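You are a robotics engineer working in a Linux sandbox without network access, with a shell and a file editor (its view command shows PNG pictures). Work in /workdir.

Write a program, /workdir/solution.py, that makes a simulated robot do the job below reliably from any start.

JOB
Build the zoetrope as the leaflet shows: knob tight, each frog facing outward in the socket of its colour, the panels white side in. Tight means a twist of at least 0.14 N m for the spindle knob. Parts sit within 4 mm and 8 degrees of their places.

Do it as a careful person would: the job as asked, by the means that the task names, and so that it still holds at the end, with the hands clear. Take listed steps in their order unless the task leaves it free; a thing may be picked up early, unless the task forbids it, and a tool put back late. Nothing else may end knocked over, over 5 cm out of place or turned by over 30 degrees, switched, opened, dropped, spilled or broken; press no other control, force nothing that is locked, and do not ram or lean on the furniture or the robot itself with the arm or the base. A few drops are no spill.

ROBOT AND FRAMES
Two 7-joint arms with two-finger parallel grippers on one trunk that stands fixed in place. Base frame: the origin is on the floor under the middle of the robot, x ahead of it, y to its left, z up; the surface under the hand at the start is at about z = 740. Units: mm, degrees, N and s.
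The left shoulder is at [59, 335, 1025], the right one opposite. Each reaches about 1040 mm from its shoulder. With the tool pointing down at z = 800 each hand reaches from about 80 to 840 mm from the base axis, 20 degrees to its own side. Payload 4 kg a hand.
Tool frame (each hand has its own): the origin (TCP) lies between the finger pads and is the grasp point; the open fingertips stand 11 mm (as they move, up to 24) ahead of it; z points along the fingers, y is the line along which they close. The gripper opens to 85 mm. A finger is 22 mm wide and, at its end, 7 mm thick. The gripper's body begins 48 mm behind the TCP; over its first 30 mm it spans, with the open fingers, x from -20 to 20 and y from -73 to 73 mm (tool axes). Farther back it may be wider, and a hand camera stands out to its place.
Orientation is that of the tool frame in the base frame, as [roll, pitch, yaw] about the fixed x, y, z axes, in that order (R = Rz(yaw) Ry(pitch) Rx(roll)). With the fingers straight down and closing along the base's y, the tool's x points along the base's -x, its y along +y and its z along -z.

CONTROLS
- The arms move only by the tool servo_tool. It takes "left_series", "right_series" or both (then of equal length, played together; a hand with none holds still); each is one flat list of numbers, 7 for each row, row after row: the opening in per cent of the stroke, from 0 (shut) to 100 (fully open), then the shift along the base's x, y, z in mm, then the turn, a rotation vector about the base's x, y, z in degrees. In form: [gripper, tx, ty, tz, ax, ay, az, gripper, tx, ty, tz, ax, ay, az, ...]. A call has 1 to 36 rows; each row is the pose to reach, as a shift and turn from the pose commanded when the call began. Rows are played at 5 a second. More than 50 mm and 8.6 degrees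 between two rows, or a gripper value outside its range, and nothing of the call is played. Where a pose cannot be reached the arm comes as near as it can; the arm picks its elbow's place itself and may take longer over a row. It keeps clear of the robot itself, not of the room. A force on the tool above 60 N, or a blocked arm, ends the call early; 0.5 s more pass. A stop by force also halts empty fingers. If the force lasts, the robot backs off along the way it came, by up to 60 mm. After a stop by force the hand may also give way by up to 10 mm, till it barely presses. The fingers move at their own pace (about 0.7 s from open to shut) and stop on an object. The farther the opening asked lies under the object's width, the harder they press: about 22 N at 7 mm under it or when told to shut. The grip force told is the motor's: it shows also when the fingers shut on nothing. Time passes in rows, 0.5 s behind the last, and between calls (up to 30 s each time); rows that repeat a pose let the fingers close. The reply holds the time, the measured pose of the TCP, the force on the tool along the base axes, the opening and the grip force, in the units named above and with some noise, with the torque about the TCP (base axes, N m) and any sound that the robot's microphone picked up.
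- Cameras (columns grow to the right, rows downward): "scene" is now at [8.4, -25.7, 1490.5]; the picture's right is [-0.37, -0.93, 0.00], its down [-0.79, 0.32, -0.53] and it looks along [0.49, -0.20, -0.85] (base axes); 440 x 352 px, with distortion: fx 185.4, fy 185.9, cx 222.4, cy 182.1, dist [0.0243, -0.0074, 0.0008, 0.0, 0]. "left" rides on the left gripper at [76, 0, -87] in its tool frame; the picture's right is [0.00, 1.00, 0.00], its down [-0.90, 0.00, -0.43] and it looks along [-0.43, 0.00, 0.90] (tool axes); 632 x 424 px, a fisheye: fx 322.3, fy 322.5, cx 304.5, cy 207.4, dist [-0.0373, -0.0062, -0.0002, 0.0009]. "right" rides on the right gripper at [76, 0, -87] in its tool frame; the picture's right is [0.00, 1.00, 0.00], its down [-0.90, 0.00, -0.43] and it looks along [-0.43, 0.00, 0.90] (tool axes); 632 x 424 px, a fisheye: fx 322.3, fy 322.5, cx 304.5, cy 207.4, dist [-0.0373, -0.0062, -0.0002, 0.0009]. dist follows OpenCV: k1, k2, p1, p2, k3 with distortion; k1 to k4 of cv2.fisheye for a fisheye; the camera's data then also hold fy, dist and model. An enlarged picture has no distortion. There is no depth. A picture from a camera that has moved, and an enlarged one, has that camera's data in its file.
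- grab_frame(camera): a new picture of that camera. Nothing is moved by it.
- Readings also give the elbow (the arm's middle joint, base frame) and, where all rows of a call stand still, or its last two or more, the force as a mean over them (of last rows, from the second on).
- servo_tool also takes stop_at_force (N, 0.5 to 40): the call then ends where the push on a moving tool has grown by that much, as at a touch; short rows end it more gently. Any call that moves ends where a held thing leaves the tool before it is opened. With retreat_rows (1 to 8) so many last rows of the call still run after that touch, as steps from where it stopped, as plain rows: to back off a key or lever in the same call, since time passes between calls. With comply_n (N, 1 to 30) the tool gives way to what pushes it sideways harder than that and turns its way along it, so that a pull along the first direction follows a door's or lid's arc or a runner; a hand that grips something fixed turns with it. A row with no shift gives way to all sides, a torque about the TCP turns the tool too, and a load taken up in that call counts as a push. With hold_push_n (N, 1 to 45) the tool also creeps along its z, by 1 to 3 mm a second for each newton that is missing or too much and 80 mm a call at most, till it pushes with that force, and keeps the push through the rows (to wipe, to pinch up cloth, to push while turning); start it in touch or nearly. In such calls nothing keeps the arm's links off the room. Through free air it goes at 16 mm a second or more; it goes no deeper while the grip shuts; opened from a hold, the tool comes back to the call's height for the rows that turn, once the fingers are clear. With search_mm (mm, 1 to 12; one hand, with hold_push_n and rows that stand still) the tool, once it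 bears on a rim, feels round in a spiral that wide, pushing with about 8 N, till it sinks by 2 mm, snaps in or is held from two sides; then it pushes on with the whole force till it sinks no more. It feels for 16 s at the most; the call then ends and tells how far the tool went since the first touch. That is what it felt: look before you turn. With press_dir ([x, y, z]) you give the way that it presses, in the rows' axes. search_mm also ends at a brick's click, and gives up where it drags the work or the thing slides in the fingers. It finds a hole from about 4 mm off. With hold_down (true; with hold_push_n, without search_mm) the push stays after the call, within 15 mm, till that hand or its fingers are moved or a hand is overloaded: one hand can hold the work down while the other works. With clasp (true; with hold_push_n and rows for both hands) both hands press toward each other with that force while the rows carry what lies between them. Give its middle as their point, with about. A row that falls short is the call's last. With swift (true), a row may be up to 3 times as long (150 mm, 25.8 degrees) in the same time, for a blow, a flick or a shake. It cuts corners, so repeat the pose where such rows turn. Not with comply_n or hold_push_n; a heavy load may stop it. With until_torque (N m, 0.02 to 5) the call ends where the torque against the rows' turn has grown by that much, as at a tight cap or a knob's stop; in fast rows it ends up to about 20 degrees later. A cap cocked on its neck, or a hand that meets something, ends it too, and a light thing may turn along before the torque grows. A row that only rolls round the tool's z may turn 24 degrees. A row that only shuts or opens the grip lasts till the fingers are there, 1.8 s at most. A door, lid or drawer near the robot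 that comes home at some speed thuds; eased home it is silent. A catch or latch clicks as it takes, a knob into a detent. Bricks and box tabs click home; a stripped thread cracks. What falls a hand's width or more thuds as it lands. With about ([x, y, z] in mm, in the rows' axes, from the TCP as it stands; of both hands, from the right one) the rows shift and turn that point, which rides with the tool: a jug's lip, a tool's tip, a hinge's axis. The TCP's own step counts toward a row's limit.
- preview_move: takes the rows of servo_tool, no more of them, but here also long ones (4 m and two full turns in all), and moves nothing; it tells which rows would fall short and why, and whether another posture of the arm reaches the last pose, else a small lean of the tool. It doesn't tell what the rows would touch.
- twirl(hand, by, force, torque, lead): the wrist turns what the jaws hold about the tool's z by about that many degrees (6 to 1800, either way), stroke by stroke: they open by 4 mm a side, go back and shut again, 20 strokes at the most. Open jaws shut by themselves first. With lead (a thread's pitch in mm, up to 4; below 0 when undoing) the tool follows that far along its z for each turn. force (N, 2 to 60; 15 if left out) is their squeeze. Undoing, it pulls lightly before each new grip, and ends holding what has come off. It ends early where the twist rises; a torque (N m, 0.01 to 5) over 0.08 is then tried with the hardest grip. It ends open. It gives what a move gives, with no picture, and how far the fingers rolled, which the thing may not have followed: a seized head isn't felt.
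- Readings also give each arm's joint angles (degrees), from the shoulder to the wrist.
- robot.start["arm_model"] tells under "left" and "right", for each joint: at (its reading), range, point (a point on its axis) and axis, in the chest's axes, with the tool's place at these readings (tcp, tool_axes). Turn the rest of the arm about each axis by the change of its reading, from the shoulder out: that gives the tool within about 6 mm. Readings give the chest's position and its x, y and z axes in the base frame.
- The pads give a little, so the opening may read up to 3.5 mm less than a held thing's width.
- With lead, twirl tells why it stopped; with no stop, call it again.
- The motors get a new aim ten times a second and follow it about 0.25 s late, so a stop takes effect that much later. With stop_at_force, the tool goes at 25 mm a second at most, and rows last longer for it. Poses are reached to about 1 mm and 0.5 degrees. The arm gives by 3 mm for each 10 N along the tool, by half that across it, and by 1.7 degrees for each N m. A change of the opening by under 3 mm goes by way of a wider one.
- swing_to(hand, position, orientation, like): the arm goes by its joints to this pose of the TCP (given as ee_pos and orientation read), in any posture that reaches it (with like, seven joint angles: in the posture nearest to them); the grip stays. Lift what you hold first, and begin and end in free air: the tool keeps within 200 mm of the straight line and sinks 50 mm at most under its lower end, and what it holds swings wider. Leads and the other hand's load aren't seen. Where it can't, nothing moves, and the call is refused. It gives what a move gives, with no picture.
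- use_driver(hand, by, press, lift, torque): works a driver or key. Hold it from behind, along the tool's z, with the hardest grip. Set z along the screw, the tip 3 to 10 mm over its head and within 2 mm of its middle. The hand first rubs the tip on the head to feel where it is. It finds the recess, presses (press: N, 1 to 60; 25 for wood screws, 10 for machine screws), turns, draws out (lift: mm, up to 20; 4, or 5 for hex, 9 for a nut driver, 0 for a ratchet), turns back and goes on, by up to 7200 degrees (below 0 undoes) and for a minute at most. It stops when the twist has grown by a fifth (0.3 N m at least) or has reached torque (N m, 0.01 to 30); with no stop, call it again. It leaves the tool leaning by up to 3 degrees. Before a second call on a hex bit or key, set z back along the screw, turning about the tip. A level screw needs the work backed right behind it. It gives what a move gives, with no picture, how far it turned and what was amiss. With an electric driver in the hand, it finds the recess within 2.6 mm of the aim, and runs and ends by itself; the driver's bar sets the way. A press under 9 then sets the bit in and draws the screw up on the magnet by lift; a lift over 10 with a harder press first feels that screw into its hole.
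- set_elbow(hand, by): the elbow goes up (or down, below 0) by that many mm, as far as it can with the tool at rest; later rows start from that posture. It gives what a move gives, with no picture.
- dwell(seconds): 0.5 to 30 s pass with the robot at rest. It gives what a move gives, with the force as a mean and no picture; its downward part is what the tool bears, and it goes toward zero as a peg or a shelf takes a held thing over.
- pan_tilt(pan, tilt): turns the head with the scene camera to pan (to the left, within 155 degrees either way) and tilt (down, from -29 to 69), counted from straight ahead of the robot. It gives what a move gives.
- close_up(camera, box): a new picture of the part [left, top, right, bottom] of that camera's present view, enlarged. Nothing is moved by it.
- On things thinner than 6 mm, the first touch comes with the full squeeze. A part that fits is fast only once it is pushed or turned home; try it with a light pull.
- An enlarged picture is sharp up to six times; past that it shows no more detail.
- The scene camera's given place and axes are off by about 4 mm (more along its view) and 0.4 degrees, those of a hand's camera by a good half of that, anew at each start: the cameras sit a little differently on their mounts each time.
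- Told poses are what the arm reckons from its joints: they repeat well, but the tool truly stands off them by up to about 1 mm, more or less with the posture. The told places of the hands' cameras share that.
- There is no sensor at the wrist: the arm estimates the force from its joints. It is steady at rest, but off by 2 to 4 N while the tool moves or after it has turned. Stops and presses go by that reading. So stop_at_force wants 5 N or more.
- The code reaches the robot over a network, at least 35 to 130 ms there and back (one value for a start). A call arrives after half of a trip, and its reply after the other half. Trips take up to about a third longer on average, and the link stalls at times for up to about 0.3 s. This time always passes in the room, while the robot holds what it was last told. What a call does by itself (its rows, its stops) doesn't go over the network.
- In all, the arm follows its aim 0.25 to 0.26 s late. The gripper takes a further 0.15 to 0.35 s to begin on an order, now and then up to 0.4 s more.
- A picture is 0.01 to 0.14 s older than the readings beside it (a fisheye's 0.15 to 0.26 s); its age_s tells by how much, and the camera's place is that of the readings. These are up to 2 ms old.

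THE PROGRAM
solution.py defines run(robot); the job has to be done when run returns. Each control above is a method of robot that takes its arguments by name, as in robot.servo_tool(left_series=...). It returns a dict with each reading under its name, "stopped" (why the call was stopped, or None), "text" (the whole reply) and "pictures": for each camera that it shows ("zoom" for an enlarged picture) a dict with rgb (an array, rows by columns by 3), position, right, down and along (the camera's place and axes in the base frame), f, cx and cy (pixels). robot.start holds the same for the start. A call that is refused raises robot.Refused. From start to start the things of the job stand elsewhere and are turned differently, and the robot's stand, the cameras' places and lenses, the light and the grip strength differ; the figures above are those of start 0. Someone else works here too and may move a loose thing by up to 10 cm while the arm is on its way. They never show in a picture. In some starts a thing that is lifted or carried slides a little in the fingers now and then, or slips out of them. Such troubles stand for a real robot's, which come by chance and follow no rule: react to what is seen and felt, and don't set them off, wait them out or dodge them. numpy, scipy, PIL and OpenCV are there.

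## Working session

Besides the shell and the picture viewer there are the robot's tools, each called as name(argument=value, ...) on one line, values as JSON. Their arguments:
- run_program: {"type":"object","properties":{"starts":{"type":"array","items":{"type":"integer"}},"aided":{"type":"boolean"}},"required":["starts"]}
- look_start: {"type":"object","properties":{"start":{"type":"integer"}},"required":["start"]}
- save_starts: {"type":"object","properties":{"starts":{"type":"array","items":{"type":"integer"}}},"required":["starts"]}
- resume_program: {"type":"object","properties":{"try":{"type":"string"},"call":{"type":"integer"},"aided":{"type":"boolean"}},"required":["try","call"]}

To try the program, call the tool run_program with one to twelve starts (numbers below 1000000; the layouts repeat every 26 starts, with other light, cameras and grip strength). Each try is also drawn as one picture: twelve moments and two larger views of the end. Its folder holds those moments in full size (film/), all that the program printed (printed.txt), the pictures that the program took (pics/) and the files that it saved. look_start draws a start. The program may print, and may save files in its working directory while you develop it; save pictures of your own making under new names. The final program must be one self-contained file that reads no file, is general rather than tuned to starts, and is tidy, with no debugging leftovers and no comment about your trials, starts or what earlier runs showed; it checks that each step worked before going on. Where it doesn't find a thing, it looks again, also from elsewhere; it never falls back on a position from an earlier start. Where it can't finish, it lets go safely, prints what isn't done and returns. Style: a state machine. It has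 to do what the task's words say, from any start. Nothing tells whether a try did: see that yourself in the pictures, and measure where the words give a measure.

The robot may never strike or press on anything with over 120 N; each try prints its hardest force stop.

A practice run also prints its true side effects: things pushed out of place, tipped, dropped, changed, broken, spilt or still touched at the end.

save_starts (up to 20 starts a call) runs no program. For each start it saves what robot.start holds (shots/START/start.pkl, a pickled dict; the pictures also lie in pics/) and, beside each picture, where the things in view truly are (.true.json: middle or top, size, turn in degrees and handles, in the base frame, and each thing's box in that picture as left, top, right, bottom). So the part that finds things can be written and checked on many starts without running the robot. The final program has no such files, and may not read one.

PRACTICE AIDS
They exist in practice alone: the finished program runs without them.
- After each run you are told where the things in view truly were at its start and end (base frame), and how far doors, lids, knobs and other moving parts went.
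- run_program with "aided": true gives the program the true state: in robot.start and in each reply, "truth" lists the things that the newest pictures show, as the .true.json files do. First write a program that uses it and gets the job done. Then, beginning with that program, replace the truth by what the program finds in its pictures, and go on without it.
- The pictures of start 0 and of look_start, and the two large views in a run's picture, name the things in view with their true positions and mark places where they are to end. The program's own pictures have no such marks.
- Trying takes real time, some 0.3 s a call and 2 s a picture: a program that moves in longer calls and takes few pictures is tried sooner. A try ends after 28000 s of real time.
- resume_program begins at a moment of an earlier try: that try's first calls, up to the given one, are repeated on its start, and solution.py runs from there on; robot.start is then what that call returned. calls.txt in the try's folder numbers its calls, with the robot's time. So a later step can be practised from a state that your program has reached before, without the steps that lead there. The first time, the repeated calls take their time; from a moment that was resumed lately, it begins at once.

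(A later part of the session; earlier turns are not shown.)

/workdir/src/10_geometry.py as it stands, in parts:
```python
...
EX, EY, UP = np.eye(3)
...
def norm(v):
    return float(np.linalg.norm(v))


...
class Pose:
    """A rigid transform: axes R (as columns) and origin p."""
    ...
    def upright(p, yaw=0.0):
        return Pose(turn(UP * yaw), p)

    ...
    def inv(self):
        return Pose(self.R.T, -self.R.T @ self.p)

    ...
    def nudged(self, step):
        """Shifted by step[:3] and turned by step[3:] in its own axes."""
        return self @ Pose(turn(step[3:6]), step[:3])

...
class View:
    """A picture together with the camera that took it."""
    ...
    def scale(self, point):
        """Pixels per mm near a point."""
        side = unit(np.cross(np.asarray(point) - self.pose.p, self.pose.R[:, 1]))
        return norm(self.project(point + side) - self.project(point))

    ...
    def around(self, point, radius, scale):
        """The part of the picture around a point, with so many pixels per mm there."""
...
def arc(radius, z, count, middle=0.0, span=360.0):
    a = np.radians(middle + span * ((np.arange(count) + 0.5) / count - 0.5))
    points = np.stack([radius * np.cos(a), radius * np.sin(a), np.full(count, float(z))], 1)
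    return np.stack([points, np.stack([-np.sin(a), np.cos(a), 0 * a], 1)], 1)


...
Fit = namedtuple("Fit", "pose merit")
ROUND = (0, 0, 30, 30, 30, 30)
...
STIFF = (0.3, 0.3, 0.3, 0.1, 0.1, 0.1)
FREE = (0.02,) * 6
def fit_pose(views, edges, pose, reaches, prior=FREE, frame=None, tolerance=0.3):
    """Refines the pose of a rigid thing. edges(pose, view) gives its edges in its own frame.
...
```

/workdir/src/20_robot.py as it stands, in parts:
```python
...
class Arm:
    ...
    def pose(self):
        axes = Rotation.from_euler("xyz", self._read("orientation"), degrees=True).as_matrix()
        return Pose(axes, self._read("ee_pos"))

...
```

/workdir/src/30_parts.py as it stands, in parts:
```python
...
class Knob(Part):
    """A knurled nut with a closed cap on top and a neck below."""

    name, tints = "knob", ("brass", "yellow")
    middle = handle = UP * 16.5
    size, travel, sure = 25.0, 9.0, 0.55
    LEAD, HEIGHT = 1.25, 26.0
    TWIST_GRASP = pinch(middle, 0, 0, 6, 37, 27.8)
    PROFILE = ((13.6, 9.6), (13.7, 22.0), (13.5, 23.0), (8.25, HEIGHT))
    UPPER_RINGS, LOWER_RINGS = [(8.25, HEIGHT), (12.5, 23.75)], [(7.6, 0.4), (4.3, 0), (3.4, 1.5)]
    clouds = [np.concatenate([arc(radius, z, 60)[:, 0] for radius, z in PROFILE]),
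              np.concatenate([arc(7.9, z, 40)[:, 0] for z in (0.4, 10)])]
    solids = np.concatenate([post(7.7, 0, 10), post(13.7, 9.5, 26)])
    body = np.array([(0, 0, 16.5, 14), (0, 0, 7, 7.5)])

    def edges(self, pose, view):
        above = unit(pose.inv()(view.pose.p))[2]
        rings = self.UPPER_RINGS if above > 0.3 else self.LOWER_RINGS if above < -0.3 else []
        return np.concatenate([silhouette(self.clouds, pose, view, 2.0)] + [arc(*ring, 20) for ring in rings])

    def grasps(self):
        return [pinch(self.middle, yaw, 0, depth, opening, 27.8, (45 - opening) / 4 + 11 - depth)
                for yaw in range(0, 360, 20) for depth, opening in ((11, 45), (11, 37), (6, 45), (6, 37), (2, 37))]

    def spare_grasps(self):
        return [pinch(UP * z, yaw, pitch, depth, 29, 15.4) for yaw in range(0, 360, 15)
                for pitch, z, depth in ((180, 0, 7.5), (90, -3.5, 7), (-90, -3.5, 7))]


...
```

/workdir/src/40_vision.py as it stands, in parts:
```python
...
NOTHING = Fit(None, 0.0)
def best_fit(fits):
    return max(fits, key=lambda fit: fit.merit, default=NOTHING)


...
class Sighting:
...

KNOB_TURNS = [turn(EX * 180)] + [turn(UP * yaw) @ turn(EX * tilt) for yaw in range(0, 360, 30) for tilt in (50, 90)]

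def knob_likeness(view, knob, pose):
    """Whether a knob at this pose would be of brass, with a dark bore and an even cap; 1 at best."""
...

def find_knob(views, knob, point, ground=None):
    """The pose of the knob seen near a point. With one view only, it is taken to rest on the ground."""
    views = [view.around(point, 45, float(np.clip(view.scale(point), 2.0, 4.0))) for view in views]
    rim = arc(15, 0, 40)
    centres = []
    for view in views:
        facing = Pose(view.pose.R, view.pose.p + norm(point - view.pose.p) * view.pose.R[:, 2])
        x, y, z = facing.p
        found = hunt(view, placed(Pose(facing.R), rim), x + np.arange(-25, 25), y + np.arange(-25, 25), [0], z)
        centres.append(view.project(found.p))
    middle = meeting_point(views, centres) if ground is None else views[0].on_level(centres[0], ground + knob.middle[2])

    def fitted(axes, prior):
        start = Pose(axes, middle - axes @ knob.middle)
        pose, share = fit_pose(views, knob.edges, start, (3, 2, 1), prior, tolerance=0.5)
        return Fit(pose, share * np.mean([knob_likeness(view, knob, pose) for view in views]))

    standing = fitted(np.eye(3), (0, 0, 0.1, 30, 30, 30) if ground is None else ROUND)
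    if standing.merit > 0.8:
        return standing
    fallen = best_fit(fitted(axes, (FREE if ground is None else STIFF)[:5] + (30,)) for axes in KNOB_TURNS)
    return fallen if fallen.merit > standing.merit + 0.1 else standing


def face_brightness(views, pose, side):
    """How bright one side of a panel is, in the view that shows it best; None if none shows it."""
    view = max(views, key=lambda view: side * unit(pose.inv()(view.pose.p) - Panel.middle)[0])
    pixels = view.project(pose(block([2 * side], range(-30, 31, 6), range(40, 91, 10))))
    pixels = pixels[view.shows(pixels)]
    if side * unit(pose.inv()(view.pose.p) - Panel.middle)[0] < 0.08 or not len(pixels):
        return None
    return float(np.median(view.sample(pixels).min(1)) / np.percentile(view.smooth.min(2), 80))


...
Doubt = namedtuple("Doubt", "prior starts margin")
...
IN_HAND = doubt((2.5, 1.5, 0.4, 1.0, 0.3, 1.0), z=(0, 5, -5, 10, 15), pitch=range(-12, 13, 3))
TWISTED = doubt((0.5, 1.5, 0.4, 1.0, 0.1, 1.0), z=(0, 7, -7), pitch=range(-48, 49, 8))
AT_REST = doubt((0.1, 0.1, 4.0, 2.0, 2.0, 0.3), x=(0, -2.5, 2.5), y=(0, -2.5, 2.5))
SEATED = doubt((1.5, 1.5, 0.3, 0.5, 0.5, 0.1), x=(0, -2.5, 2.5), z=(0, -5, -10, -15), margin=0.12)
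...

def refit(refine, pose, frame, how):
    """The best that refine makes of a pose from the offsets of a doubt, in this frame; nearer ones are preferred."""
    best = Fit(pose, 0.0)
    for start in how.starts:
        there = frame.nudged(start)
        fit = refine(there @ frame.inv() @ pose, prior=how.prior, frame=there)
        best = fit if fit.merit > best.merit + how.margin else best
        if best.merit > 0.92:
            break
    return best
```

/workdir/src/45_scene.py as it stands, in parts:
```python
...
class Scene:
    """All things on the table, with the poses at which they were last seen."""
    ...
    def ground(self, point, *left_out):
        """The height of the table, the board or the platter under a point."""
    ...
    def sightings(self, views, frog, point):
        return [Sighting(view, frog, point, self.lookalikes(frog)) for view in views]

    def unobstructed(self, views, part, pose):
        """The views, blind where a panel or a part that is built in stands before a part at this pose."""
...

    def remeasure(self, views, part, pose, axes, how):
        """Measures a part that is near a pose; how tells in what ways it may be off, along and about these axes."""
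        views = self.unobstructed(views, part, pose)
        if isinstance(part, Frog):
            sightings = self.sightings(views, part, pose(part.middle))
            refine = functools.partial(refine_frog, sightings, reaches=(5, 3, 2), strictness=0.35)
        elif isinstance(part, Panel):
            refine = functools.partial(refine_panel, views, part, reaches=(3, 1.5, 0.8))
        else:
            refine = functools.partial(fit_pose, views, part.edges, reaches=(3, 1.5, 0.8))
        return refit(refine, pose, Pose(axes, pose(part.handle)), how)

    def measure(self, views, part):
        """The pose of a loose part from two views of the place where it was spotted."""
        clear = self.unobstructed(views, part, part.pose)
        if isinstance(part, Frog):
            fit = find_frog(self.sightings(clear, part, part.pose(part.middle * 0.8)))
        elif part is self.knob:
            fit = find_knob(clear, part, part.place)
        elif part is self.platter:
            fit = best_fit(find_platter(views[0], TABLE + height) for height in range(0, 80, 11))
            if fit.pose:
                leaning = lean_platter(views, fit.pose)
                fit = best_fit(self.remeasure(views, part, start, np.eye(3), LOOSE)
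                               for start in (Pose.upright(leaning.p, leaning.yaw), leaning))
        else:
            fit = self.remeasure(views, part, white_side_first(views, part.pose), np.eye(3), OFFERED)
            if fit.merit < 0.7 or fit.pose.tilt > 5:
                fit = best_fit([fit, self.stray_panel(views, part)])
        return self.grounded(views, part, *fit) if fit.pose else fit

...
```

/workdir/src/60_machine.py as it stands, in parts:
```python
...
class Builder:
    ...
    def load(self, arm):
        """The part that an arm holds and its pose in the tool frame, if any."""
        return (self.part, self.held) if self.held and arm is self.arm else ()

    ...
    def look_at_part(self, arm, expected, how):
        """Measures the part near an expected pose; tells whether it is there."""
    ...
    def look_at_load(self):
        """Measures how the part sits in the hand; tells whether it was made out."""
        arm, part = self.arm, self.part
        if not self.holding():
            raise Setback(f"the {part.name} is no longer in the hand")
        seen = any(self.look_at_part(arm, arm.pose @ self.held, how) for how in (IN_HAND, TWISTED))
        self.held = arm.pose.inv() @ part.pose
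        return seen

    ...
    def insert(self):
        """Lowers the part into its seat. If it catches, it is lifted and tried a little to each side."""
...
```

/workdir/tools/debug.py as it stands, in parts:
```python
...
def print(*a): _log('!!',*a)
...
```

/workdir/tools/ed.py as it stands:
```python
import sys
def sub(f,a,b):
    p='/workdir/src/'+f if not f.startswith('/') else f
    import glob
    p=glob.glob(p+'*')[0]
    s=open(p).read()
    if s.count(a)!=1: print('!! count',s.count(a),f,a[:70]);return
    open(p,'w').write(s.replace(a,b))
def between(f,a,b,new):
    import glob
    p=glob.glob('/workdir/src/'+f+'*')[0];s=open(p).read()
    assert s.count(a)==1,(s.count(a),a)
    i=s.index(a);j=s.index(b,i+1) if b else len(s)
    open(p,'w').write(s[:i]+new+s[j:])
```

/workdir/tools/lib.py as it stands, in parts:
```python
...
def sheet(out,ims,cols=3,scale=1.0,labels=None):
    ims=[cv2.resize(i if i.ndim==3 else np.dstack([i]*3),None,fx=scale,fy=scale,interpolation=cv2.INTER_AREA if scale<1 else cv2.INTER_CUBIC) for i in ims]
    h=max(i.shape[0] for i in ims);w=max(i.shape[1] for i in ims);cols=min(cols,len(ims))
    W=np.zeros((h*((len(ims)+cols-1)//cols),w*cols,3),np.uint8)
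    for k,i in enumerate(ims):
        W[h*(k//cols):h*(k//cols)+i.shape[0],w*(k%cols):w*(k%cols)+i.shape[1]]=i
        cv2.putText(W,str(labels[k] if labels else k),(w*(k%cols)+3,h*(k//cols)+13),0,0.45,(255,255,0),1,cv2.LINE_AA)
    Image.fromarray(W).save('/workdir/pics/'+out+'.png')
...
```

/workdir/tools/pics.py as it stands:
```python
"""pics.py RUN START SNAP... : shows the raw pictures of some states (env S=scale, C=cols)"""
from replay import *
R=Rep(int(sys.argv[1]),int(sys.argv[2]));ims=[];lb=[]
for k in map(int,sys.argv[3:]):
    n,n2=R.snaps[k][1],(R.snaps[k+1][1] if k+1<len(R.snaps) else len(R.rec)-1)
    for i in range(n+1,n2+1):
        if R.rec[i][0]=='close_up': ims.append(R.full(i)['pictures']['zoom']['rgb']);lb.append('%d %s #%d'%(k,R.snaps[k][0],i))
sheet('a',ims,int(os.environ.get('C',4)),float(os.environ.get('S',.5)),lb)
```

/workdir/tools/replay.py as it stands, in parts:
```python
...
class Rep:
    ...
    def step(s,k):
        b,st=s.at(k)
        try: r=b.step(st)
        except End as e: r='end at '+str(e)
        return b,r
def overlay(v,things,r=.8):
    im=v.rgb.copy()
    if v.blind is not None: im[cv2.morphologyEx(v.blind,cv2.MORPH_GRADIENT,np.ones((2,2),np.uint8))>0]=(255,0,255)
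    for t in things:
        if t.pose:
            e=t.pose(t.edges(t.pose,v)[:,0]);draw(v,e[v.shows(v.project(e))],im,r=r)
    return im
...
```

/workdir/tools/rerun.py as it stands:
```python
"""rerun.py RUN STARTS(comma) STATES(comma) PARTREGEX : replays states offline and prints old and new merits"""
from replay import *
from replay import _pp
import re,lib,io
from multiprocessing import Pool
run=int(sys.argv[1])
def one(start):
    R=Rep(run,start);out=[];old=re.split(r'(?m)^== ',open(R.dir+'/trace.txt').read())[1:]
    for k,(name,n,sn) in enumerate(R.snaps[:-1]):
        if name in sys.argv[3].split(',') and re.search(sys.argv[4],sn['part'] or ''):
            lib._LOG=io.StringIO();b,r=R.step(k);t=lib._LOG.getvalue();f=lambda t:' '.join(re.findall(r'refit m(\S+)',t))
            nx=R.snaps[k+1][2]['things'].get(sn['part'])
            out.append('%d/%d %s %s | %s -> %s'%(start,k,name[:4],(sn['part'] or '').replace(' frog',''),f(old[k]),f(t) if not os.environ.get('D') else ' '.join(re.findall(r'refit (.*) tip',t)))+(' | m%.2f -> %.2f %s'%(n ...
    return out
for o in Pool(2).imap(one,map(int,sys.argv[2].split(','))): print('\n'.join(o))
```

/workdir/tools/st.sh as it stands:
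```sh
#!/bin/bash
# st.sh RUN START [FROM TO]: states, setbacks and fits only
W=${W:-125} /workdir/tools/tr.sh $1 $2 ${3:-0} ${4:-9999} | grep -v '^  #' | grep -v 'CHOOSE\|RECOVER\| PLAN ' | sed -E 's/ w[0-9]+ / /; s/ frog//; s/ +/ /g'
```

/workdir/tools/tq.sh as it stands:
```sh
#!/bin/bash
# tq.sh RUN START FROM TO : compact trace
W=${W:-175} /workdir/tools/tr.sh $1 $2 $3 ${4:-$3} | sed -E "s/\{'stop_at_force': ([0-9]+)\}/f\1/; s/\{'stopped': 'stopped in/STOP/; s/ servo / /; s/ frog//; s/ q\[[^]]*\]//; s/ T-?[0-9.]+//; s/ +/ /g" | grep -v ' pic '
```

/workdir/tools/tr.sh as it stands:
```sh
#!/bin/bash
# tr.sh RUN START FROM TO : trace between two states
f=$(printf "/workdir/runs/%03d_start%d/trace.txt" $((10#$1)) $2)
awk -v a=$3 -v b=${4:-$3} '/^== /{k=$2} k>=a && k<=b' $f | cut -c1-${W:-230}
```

View /workdir/pics/a.png

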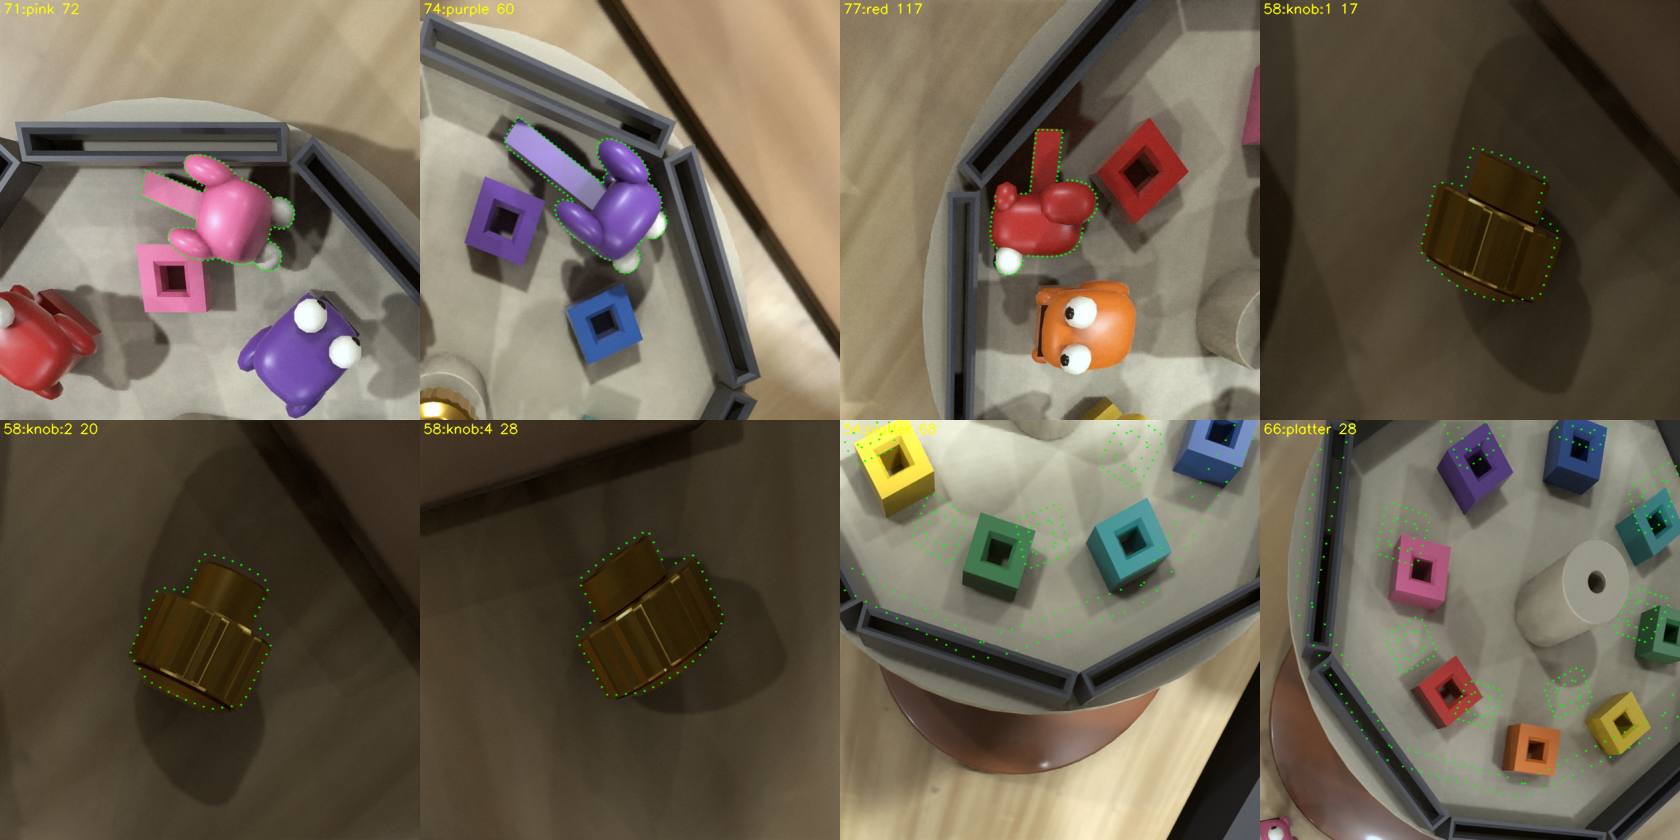

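```bash
cd /workdir/tools; W=110 ./st.sh 23 58 15 46 | cut -c1-110; ./tq.sh 23 58 35 35 | tail -5;  ./tq.sh 23 58 38 38 | head -8;  ./tq.sh 23 58 41 42 | tail -9; C=5 S=.5 python3 pics.py 23 58 34 40 42 45
```

```text
== 15 SEARCH knob left t158.6 None m0.00 
== 17 LOCATE knob right t178.4 [401.4 -168.5 756.4] y-153.1 t99.8 m0.59 
!! locate: the knob is not where it was
== 20 LOCATE knob right t187.6 [397.2 -169.7 757.6] y-156.4 t98.5 m0.82 
!! locate: the knob is not where it was
== 23 LOCATE knob right t197.1 [396.8 -170.4 756.3] y-157.8 t87.5 m0.58 
== 25 PICK knob right t200.1 [396.6 -171.0 751.2] y-157.7 t102.0 m0.64 c56.7 stNone spin0.0
 refit m0.42 d[-3.5 0.2 -0. ] r[-0. -0. -0.6] tip [-3.6 0.1 0. ]
== 26 SET_ASIDE knob right t215.2 [397.4 -167.5 751.2] y-157.1 t102.0 m0.64 
== 28 LOCATE knob right t229.4 [380.1 -172.7 752.4] y-156.8 t102.0 m0.64 
!! locate: the knob is not where it was
== 31 LOCATE knob right t237.5 [373.6 -176.4 755.6] y-159.8 t91.9 m0.84 
== 33 PICK knob right t240.6 [373.8 -177.0 758.4] y-160.2 t103.1 m0.58 c36.9 stNone spin0.0
 refit m0.54 d[ 1.4 0.3 -0. ] r[-0. 0. 0.2] tip [ 1.4 0.3 -0. ]
== 34 HAND_OVER knob right t261.0 [373.6 -175.5 758.4] y-160.4 t103.1 m0.58 
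 refit m0.62 d[1. 0.7 0.2] r[-1.2 11.7 -2.4] tip [ 4.3 1. -0.1]
 refit m0.57 d[-0.2 -0.4 -0.3] r[-0. 0.1 0. ] tip [-0.2 -0.4 -0.3]
== 35 CARRY knob left t295.2 [469.9 1.7 976.4] y177.2 t58.3 m0.58 
 refit m0.88 d[1.1 2.3 0.1] r[ 0. -0. 0.2] tip [1.1 2.3 0.1]
 platter [514.2 -33.9 772.3] y71.4 t0.0 d [1.1 2.3 0.1] 0.2
 refit m0.55 d[-0.1 0. -7.4] r[-0. 1.7 -0. ] tip [ 0.4 0. -7.4]
 refit m0.87 d[-0.2 -0.1 0.5] r[ 0. -0. -0.] tip [-0.2 -0.1 0.5]
 platter [514.1 -34.0 772.8] y71.4 t0.0 d [-0.2 -0.1 0.5] -0.0
 refit m0.57 d[-0.1 -0.1 -0.8] r[-0. 0.7 -0. ] tip [ 0.2 -0.1 -0.8]
!! carry: the left arm fell short by 3 mm and 0 degrees
== 37 CARRY knob left t319.0 [514.4 -33.4 836.5] y131.0 t0.8 m0.58 
 refit m0.90 d[-0.1 -0.2 -0.9] r[ 0. -0. 0.] tip [-0.1 -0.2 -0.9]
 platter [514.0 -34.2 772.0] y71.4 t0.0 d [-0.1 -0.2 -0.9] 0.0
 refit m0.52 d[0. 0. 0.9] r[0. 0.4 0. ] tip [0.1 0. 0.9]
 refit m0.88 d[0.1 0.2 0.3] r[ 0. -0. -0.] tip [0.1 0.2 0.3]
 platter [514.1 -34.0 772.3] y71.3 t0.0 d [0.1 0.2 0.3] -0.0
 refit m0.53 d[-0. 0.1 0. ] r[0. 0.5 0. ] tip [0.1 0.1 0. ]
== 38 INSERT knob left t326.8 [514.0 -34.2 836.1] y131.0 t0.6 m0.58 c3.1 stNone spin0.0
 refit m0.52 d[ 0. -0.1 0.1] r[-0. -0.1 0. ] tip [-0. -0.1 0.1]
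 refit m0.55 d[-0. -0.1 0.1] r[-0. -0.2 0. ] tip [-0.1 -0.1 0.1]
 refit m0.57 d[-0. 0.1 -0.4] r[-0. 0.1 0. ] tip [-0. 0.1 -0.4]
 refit m0.55 d[-0. -0. 0.3] r[0. 0.2 0. ] tip [ 0.1 -0. 0.3]
 refit m0.58 d[-0. 0.1 -0.4] r[-0. 2.6 -0. ] tip [ 0.7 0.1 -0.4]
!! insert: the knob ended 17 mm above its seat
== 40 CARRY knob left t373.8 [514.8 -34.0 830.3] y131.2 t2.5 m0.58 
 refit m0.90 d[ 0.2 -0.3 -0. ] r[ 0. -0. -0.] tip [ 0.2 -0.3 -0. ]
 platter [514.2 -34.3 772.3] y71.3 t0.0 d [ 0.2 -0.3 -0. ] -0.0
 refit m0.53 d[-0. 0. -0.2] r[ 0. 0.1 -0. ] tip [ 0. 0. -0.2]
 refit m0.84 d[-0.3 -0.1 -0.6] r[ 0. 0. -0.] tip [-0.3 -0.1 -0.6]
 platter [513.9 -34.4 771.7] y71.3 t0.0 d [-0.3 -0.1 -0.6] -0.0
 refit m0.53 d[-0. -0.1 0.4] r[ 0.1 -1.9 0. ] tip [-0.6 -0.1 0.4]
== 41 INSERT knob left t382.0 [514.3 -35.8 836.4] y131.1 t1.9 m0.58 c2.9 stNone spin0.0
 refit m0.57 d[-0. 0.1 -0.1] r[ 0. -0.1 0. ] tip [-0. 0.1 -0.1]
 refit m0.57 d[-0. -0. 0.1] r[ 0. -0.1 -0. ] tip [-0. -0. 0.1]
 refit m0.55 d[-0.2 0.1 -1.1] r[ 0. 10.8 0. ] tip [ 2.9 0.1 -1.4]
== 42 TIGHTEN knob left t415.4 [511.4 -33.5 819.6] y131.2 t0.2 m0.58 
 refit m0.00 d[0. 0. 0.] r[0. 0. 0.] tip [0. 0. 0.]
!! tighten: the knob is no longer on the spindle
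== 45 LOCATE knob left t457.5 [513.9 -34.4 818.0] y131.2 t0.0 m0.58 
 refit m0.93 d[0.8 0.1 0.3] r[-0. -0. -0.2] tip [0.8 0.1 0.3]
 platter [514.7 -34.3 772.1] y71.1 t0.0 d [0.8 0.1 0.3] -0.2
!! locate: the knob is not where it was
 platter [514.1 -34.0 772.8] y71.4 t0.0 d [-0.2 -0.1 0.5] -0.0
 refit m0.57 d[-0.1 -0.1 -0.8] r[-0. 0.7 -0. ] tip [ 0.2 -0.1 -0.8]
 #183 t315.6 l [513.8,-34.4,852.9] [-179.9,2.3,51.0] F[-0.1,0.4,0.8] w27.6 
 #184 t316.6 l [513.9,-34.4,852.8] [-179.9,2.3,51.0] F[-2.0,1.6,6.1] w27.6 
!! carry: the left arm fell short by 3 mm and 0 degrees
== 38 INSERT knob left t326.8 w451 [514.0 -34.2 836.1] y131.0 t0.6 m0.58 c3.1 stNone spin0.0
 #195 t328.4 l [514.1,-35.1,852.6] [179.7,3.4,51.0] F[0.4,0.2,1.1] w27.6 f7 STOP row 3 (left hand):
 #196 t329.9 l [514.1,-35.1,852.6] [-179.6,3.2,51.0] F[0.5,1.0,0.1] w27.6 f7 STOP row 4 (left hand):
 #197 t331.9 l [514.1,-35.1,852.6] [-179.6,3.2,51.0] F[-0.1,0.3,0.7] w27.6 f7 STOP row 7 (left hand)
 #198 t334.0 l [514.0,-35.0,852.6] [-179.6,3.2,51.0] F[0.0,-0.3,1.2] w27.6 f7 STOP row 8 (left hand
 refit m0.52 d[ 0. -0.1 0.1] r[-0. -0.1 0. ] tip [-0. -0.1 0.1]
 #200 t336.0 l [513.9,-35.6,855.3] [-179.7,3.2,51.0] F[-0.3,-0.1,-0.8] w27.6 f20 
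 #201 t337.4 l [515.0,-33.9,852.6] [179.5,3.6,51.0] F[-1.8,-1.7,5.9] w27.6 f7 
 #251 t409.0 l [514.6,-36.2,852.8] [-179.8,4.3,51.2] F[-0.3,1.0,-0.2] w27.6 f20 
 #252 t410.4 l [513.6,-32.5,849.3] [179.6,14.7,51.5] F[2.1,0.0,3.9] w27.6 f7 
 #253 t411.9 l [513.4,-32.2,849.2] [179.4,15.0,51.1] F[-0.5,0.2,0.4] w27.6 f7 STOP row 3 (left hand
 #254 t415.4 l [511.8,-32.9,840.6] [-179.9,14.8,51.2] F[-1.6,0.3,1.5] w27.6 f7 STOP row 15 (left ha
== 42 TIGHTEN knob left t415.4 w559 [511.4 -33.5 819.6] y131.2 t0.2 m0.58 
 #255 t453.8 twirl l [510.6,-21.4,845.0] [164.6,-2.3,-48.5] F[1.1,-0.3,0.5] w0.0 {'by': 720,'lead': 1.25,'torque': 0.196} {'stopped': 'the grip
 #256 t455.2 l [514.2,-34.3,847.8] [-179.9,0.2,-48.7] F[-0.9,-1.2,-0.3] w0.0 
 refit m0.00 d[0. 0. 0.] r[0. 0. 0.] tip [0. 0. 0.]
!! tighten: the knob is no longer on the spindle
```

View /workdir/pics/a.png

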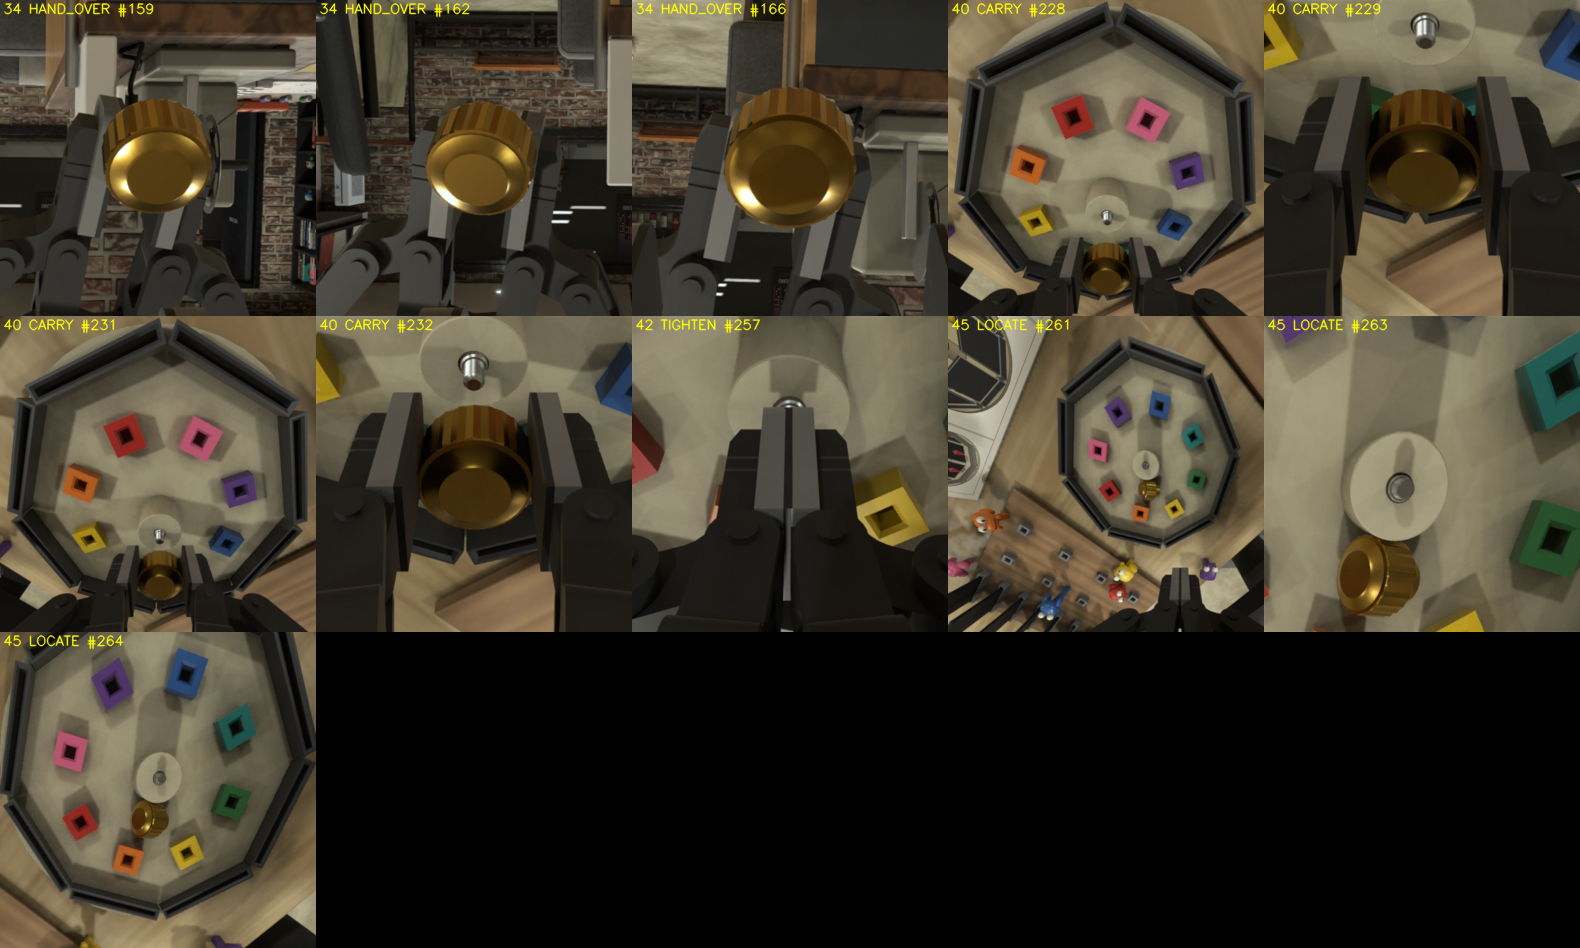

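```bash
cd /workdir/tools; cat > k8.py <<'E'
from replay import *
from replay import _pp
import lib,io,re
lib._LOG=io.StringIO();ims=[];lb=[];C=[]
real=Scene.remeasure
def rm(self,views,part,pose,axes,how):
    r=real(self,views,part,pose,axes,how)
    if part is self.knob: C.append((tag,views,r,axes))
    return r
Scene.remeasure=rm
for s in (58,59,61,69,71,74,77):
    R=Rep(23,s)
    for k,(name,n,sn) in enumerate(R.snaps[:-1]):
        if sn['part']=='knob' and (name in('PICK','HAND_OVER') or name=='CARRY' and k!=37):
            tag='%d/%d %s'%(s,k,name)
            try: R.step(k)
            except Exception as e: print(e)
print(' '.join('%s %.2f;'%(t[:10],r.merit) for t,v,r,a in C))
K=Knob()
pickle.dump([(t,[vars(x)|dict(pose=vars(x.pose),told=None) for x in v],vars(r.pose),a) for t,v,r,a in C],open('/tmp/k8.pkl','wb'))
for t,v,r,a in [c for c in C if c[0].startswith(('58/34','58/35','59/','58/33'))][:6]:
    K.pose=r.pose;ims.append(overlay(v[0],[K],1.2)[110:520,110:520]);lb.append(t)
sheet('a',ims,3,1.1,lb)
E
python3 k8.py
```

```text
58/12 PICK 0.72; 58/25 PICK 0.42; 58/33 PICK 0.54; 58/34 HAND 0.59; 58/34 HAND 0.51; 58/35 CARR 0.55; 58/35 CARR 0.57; 58/40 CARR 0.53; 58/40 CARR 0.53; 59/12 PICK 0.79; 59/13 CARR 0.94; 59/13 CARR 0.93; 61/15 PICK 0.76; 61/16 CARR 0.86; 61/16 CARR 0.86; 69/5 PICK 0.80; 69/17 PICK 0.83; 69/18 CARR 0.84; 69/18 CARR 0.87; 71/17 PICK 0.70; 71/18 CARR 0.86; 71/18 CARR 0.95; 74/12 PICK 0.81; 74/13 CARR 0.85; 74/13 CARR 0.85; 77/12 PICK 0.83; 77/13 CARR 0.82; 77/13 CARR 0.85;
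```

View /workdir/pics/a.png

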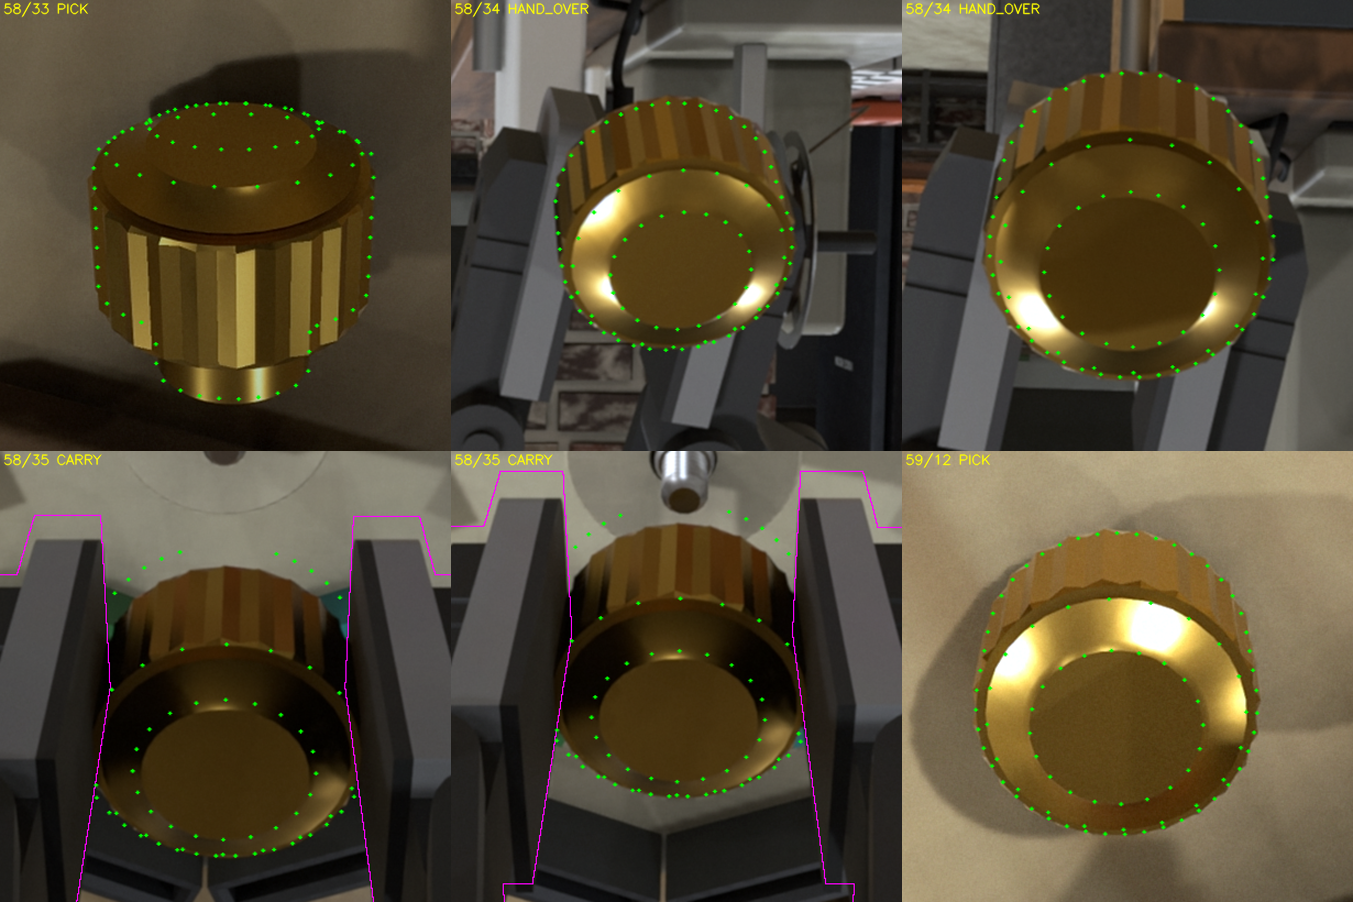

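```bash
cd /workdir/tools; cat > k9.py <<'E'
from replay import *
from replay import _pp
import time
K=Knob()
def mk(d):
    v=View.__new__(View);vars(v).update(d);v.pose=Pose(**v.pose);return v
rng=np.random.default_rng(0)
for t,vs,p,a in pickle.load(open('/tmp/k8.pkl','rb'))[:12]:
    vs=[mk(v) for v in vs];p=Pose(**p);fr=Pose(a,p(K.handle));o=[]
    for name,views,reach,tol in (('full',vs,(3,1.5,.8),.3),('low',[v.around(p(K.middle),40,4.0) for v in vs],(4,3,2,1,.8),.3)):
        t0=time.time();F=[]
        for i in range(40):
            there=fr.nudged(np.r_[rng.normal(0,(2,1,3)),rng.normal(0,(5,12,0))]);F.append(fit_pose(views,K.edges,there@fr.inv()@p,reach,(.1,)*6,there,tol))
        b=best_fit(F);o.append('%s m%.2f n%d d%s r%s %.0fms'%(name,b.merit,sum(f.merit>b.merit-.06 for f in F),np.round((b.pose(K.handle)-fr.p)@a,1),np.round(np.degrees(np.cross(p.R[:,2],b.pose.R[:,2]))@a),(time.time()-t0)*25))
    print(t[:10],' | '.join(o))
E
python3 k9.py
```

```text
58/12 PICK full m0.90 n20 d[ 0.9  0.1 -1.8] r[-0.  1.  0.] 18ms | low m0.87 n21 d[ 1.   0.  -2.1] r[ 1. -0. -0.] 21ms
58/25 PICK full m0.94 n1 d[ 2.3  0.  -7.9] r[-6. -8.  2.] 16ms | low m0.86 n19 d[ 2.   0.  -7.4] r[-6. -8.  2.] 22ms
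58/33 PICK full m0.95 n12 d[-0.2 -0.2 -1.3] r[ 0. 13. -1.] 14ms | low m0.97 n23 d[-0.3 -0.2 -1.3] r[ 0. 12. -1.] 20ms
58/34 HAND full m0.67 n8 d[ 0.3  0.1 -0.7] r[-1.  3.  0.] 29ms | low m0.65 n17 d[ 0.4  0.1 -0.7] r[-1.  4.  0.] 40ms
58/34 HAND full m0.91 n15 d[ 1.1 -0.2 -2.4] r[-2.  2.  0.] 15ms | low m0.91 n20 d[ 1.1 -0.2 -2.3] r[-1.  2.  0.] 22ms
58/35 CARR full m0.90 n6 d[-6.9 -0.   6.9] r[-0. -1. -0.] 16ms | low m0.97 n19 d[-6.9  0.   6.9] r[-0. -1.  0.] 20ms
58/35 CARR full m0.94 n5 d[-7.3 -0.   7. ] r[-0. -2.  0.] 14ms | low m0.97 n11 d[-7.2 -0.   7. ] r[-0. -2.  0.] 20ms
58/40 CARR full m0.93 n8 d[-7.3  0.2  6.2] r[ 0. -4.  0.] 14ms | low m0.93 n7 d[-7.6  0.3  6.4] r[-0. -4.  0.] 21ms
58/40 CARR full m0.93 n8 d[-7.  -0.5  5.9] r[ 0. -2.  0.] 19ms | low m0.92 n16 d[-6.7 -0.5  5.6] r[ 1. -2.  0.] 26ms
59/12 PICK full m0.87 n20 d[ 0.6 -0.  -1.1] r[ 0.  0. -0.] 16ms | low m0.87 n28 d[ 0.5  0.  -1. ] r[ 0. -0.  0.] 22ms
59/13 CARR full m0.99 n17 d[ 0.2  0.1 -0.2] r[ 0. -0. -0.] 17ms | low m0.93 n16 d[ 0.2  0.1 -0.2] r[ 0. -0. -0.] 24ms
59/13 CARR full m0.94 n14 d[ 0.1 -0.  -0.1] r[ 0. -0. -0.] 17ms | low m0.92 n23 d[ 0.1 -0.   0. ] r[-0.  1.  0.] 21ms
```

```bash
cd /workdir/tools; cat > /tmp/e5.py <<'E'
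import sys; sys.path.insert(0,'/workdir/tools')
from ed import *
between('40',"TWISTED = doubt","AT_REST =","")
sub('40',"""

def refit(""","""ASKEW = Doubt((0.1,) * 6, sorted(np.random.default_rng(1).normal(0, (3, 1.5, 4, 5, 18, 3), (36, 6)), key=norm), 0.02)


def refit(""")
between('45',"    def remeasure(self","    def measure(self",'''    def remeasure(self, views, part, pose, axes, how):
        """Measures a part that is near a pose; how tells in what ways it may be off, along and about these axes.

        If it does not fit well that way, it is taken to be askew, provided that this fits clearly better.
        """
        views, place = self.unobstructed(views, part, pose), pose(part.middle)
        if isinstance(part, Frog):
            refine = functools.partial(refine_frog, self.sightings(views, part, place), reaches=(5, 3, 2), strictness=0.35)
        elif isinstance(part, Panel):
            refine = functools.partial(refine_panel, views, part, reaches=(3, 1.5, 0.8))
        elif part is self.knob:
            refine = functools.partial(fit_pose, knob_views(views, place), part.edges, reaches=(4, 3, 2, 1, 0.8))
        else:
            refine = functools.partial(fit_pose, views, part.edges, reaches=(3, 1.5, 0.8))
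        frame = Pose(axes, pose(part.handle))
        fit = refit(refine, pose, frame, how)
        askew = refit(refine, pose, frame, ASKEW) if fit.merit < part.sure + 0.1 else NOTHING
        return askew if askew.merit > max(fit.merit + 0.15, part.sure) else fit

''')
sub('30',"size, travel, sure = 25.0, 9.0, 0.55","size, travel, sure = 25.0, 9.0, 0.6")
between('40',"def find_knob(","    rim = arc(15",'''def knob_views(views, point):
    return [view.around(point, 45, float(np.clip(view.scale(point), 2.0, 4.0))) for view in views]


def find_knob(views, knob, point, ground=None):
    """The pose of the knob seen near a point. With one view only, it is taken to rest on the ground."""
    views = knob_views(views, point)
''')
between('40',"    def fitted(axes, prior):","def face_brightness",'''    def refine(pose, prior, frame=None):
        pose, share = fit_pose(views, knob.edges, pose, (3, 2, 1.5, 1), prior, frame, tolerance=0.5)
        return Fit(pose, share * np.mean([knob_likeness(view, knob, pose) for view in views]))

    standing = refine(Pose(p=middle - knob.middle), (0, 0, 0.1, 30, 30, 30) if ground is None else ROUND)
    if standing.merit > 0.8:
        return standing
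    fallen = best_fit(refine(Pose(axes, middle - axes @ knob.middle), (FREE if ground is None else STIFF)[:5] + (30,))
                      for axes in KNOB_TURNS)
    if ground is None:
        fallen = best_fit([fallen, refit(refine, fallen.pose, fallen.pose @ Pose.upright(knob.middle, 90), ASKEW)])
    return fallen if fallen.merit > standing.merit + 0.1 else standing


''')
sub('40',"for tilt in (50, 90)]","for tilt in (58, 75, 90)]")
sub('60',"seen = any(self.look_at_part(arm, arm.pose @ self.held, how) for how in (IN_HAND, TWISTED))","seen = self.look_at_part(arm, arm.pose @ self.held, IN_HAND)")
E
python3 /tmp/e5.py; D=1 python3 rerun.py 23 58 LOCATE,PICK,CARRY knob | cut -c1-170; cat > p5.py <<'E'
from replay import *
from replay import _pp
import re
for s in (59,61,65,69,77):
    R=Rep(23,s);old=re.split(r'(?m)^== ',open(R.dir+'/trace.txt').read())[1:];o=[];lost=set()
    for k,(name,n,sn) in enumerate(R.snaps[:-1]):
        if 'panel' not in (sn['part'] or ''): continue
        if name=='SEARCH': lost.add(sn['part'])
        if name in('SEARCH','LOCATE','PICK','HAND_OVER') and sn['part'] in lost:
            p,d=R.snaps[k+1][2]['things'][sn['part']];e=''
            if p:
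                P=Pose(*p);T=[t for x in R.rec[n+1:R.snaps[k+1][1]+1] if isinstance(x[2],dict) for t in x[2].get('truth',[]) if 'panel' in t['name']]
                t=min(T,key=lambda t:norm(t['centre']-P(UP*50)),default=None)
                e='m%.2f e%s'%(d.get('merit',0),t and '%.0f'%norm(t['centre']-P(UP*50)))
            o.append('%d%s%s %s%s'%(k,name[0],sn['part'][-1],e,'!'*('!!' in old[k])))
    print(s,'; '.join(o))
E
python3 p5.py
```

```text
58/10 LOCA knob |  -> m0.59 d[-0.7  0.   0.3] r[1.4 1.5 0.6] | m0.68 -> 0.68 [331.7 -263.1 739.6] y0.0 t0.0
58/12 PICK knob | 0.72 -> m0.73 d[-0.6  0.6 -0. ] r[-0.   0.  -0.1]
58/13 CARR knob |  -> m0.00 d[0. 0. 0.] r[0. 0. 0.] m0.00 d[0. 0. 0.] r[0. 0. 0.]
58/17 LOCA knob |  -> m0.84 d[ 0.  0. -0.] r[-0.1 -0.2 -1.7] | m0.82 -> 0.88 [396.1 -169.9 753.4] y-159.2 t88.9
58/20 LOCA knob |  -> m0.88 d[-0.5 -0.   0.1] r[-0.1 -0.7 -1.9] | m0.58 -> 0.88 [396.2 -170.1 754.0] y-158.9 t90.9
58/23 LOCA knob |  -> m0.73 d[ 3.1 -0.4  0.3] r[ 1.7 13.   3.9] | m0.64 -> 0.73 [396.3 -170.3 753.5] y-156.6 t89.6
58/25 PICK knob | 0.42 -> m0.45 d[-3.3  0.1 -0. ] r[-0.  -0.  -0.6] m0.88 d[-1.3  0.2 -7.7] r[ -1.6 -11.5   1.2]
58/28 LOCA knob |  -> m0.83 d[-0.5  0.3  0.6] r[-0.9 -1.9 -5.4] | m0.84 -> 0.83 [373.6 -176.3 753.0] y-160.2 t86.9
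58/31 LOCA knob |  -> m0.90 d[4.9 0.2 0.4] r[-0.5 13.1 -2. ] | m0.58 -> 0.90 [373.5 -175.9 754.0] y-159.9 t90.9
58/33 PICK knob | 0.54 -> m0.54 d[ 1.4  0.3 -0. ] r[0.  0.  0.1] m0.92 d[ 1.1  0.1 -1.3] r[ 1.4 12.6 -1. ]
58/35 CARR knob | 0.88 0.55 0.87 0.57 -> m0.88 d[1.1 2.3 0.1] r[ 0.  -0.   0.2] m0.62 d[-0.1  0.1 -7.4] r[-0.   1.8  0. ] m0.95 d[-7.   0.1 -0.4] r[-0.5  0.3  1.8] m0.87 
58/37 CARR knob | 0.90 0.52 0.88 0.53 -> m0.90 d[-0.1 -0.2 -0.9] r[ 0. -0.  0.] m0.68 d[0.  0.1 1. ] r[-0.  0. -0.] m0.92 d[-6.9  0.1  7.3] r[-0.3 -1.5 -1.7] m0.88 d[0.1 
58/40 CARR knob | 0.90 0.53 0.84 0.53 -> m0.90 d[ 0.2 -0.3 -0. ] r[ 0. -0. -0.] m0.56 d[-0.3 -0.1 -2.9] r[ 0.  -8.5  0. ] m0.91 d[-7.5  0.3  6.2] r[ 0.5 -3.9  1.3] m0.84 
58/45 LOCA knob | 0.93 -> m0.93 d[0.8 0.1 0.3] r[-0.  -0.  -0.2] m0.17 d[-0.2  0.  -0.2] r[1.3 0.5 5.8] | m0.54 -> 0.57 [485.6 -17.3 785.0] y119.9 t53.7
59 97S1 m0.77 e23; 104S4 m0.65 e778; 134L4 !; 136S4 m0.82 e86; 154S3 m0.82 e59; 156L1 m0.59 e107; 158P1 m0.59 e110!; 161L1 m0.59 e11!; 164L3 m0.68 e29!; 167L4 m0.73 e95!; 170L4 !; 172S4 m0.84 e61; 174L4 m0.68 e40!; 177L1 m0.76 e135!; 180L1 m0.30 e191!; 183L1 m0.27 e188!; 186L1 !; 188S1 m0.82 e60; 190L1 !; 193L3 !; 195S3 m0.82 e78; 197L3 m0.66 e22!; 200L3 m0.77 e85!; 203L3 m0.35 e91!; 206L4 m0.70 e82; 208P4 m0.70 e82!; 211L4 m0.70 e83; 213L3 m0.78 e76!; 220L4 m0.65 e85; 222P4 m0.65 e87!
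61 108S1 m0.74 e367; 115S2 m0.73 e33; 132S6 m0.94 e51; 153S3 m0.93 e21; 162L6 m0.55 e306; 164P6 m0.55 e307!; 167L6 m0.57 e306; 169P6 m0.57 e306!; 172L1 !; 174S1 m0.87 e105; 176L6 m0.55 e305; 178P6 m0.55 e305!; 181L6 m0.54 e301; 183P6 m0.54 e301!; 186L6 m0.58 e301; 188P6 m0.58 e301!; 191L6 m0.33 e304!; 194L6 m0.55 e309; 196P6 m0.55 e309!; 199L2 m0.78 e223!; 202L2 !; 204S2 m0.82 e26; 206L1 m0.69 e22!; 209L3 m0.59 e50!; 212L3 m0.69 e4!; 215L3 m0.86 e2; 217P3 m0.86 e1; 218H3 m0.86 e2; 223L1 m0.78 e22; 227L1 m0.89 e1!; 230L1 m0.97 e1; 232P1 m0.97 e1; 233H1 m0.97 e1; 238L2 m0.66 e97!; 241L2 m0.64 e94; 245L2 m0.57 e151; 247P2 m0.57 e151!; 250L2 m0.85 e108!; 253L2 m0.93 e127!
65 120S2 m0.84 e125; 127S3 m1.00 e83; 134S4 m1.00 e1; 164L3 !; 166S3 m0.93 e46; 168L4 m1.00 e0; 170P4 m1.00 e1; 171H4 m1.00 e1!; 173H4 m1.00 e1; 180L3 m0.69 e76!; 183L2 m0.84 e106!; 186L2 m0.84 eNone!; 189L2 m0.84 eNone!; 192L2 m0.84 e105!; 195L2 m0.84 eNone!; 198L3 !; 200S3 m0.91 e180; 202L3 !; 204S3 m0.77 e15; 206L3 m0.73 e224!; 209L3 !; 211S3 m0.85 e189; 213L3 m0.50 e74!; 216L2 m0.80 e32!; 219L2 m0.80 e80
69 152S5 m0.91 e32; 159S6 m0.78 e32; 173S1 m1.00 e18; 175L6 m1.00 e195!; 178L6 !; 180S6 m1.00 e61; 182L1 m0.50 e74!; 192L5 m0.31 e156!; 195L5 !; 197S5 m0.86 e31; 199L6 m0.56 e25!; 202L1 m0.31 e144!; 205L1 !; 207S1 m0.74 e18; 209L1 m0.80 e72!; 212L1 m0.87 e145; 214P1 m0.87 e145!; 217L1 m0.87 e144; 219L5 m0.93 e1!; 222L5 m0.86 e1; 224P5 m0.86 e1; 225H5 m0.86 e1; 230L6 m0.54 e19!; 233L6 m0.45 e9!; 236L6 m0.61 e79!; 239L6 m0.60 e69!; 248L1 m0.73 e89!
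77 135S2 m0.67 e25; 142S5 m0.86 e141; 156S7 m1.00 e165; 172L5 m0.98 e2!; 175L5 m0.87 e17!; 178L2 m0.54 e23!; 181L7 m0.54 e224!; 194L5 !; 196S5 m0.98 e3; 198L2 m0.47 e10!; 201L5 m0.99 e1!; 204L5 m0.78 e1; 206P5 m0.78 e1; 207H5 m0.78 e0; 212L2 m0.56 e14!; 215L2 m0.57 e17!; 218L2 m0.56 e13!; 221L2 m0.57 e17!; 224L2 m0.50 e11!; 227L7 m0.57 e228; 229P7 m0.57 e228!; 232L7 m0.63 e230; 236L7 m0.55 e230; 240L7 m0.55 e230; 244L7 m0.67 e343!; 247L7 !; 252L5 m0.78 e2
```

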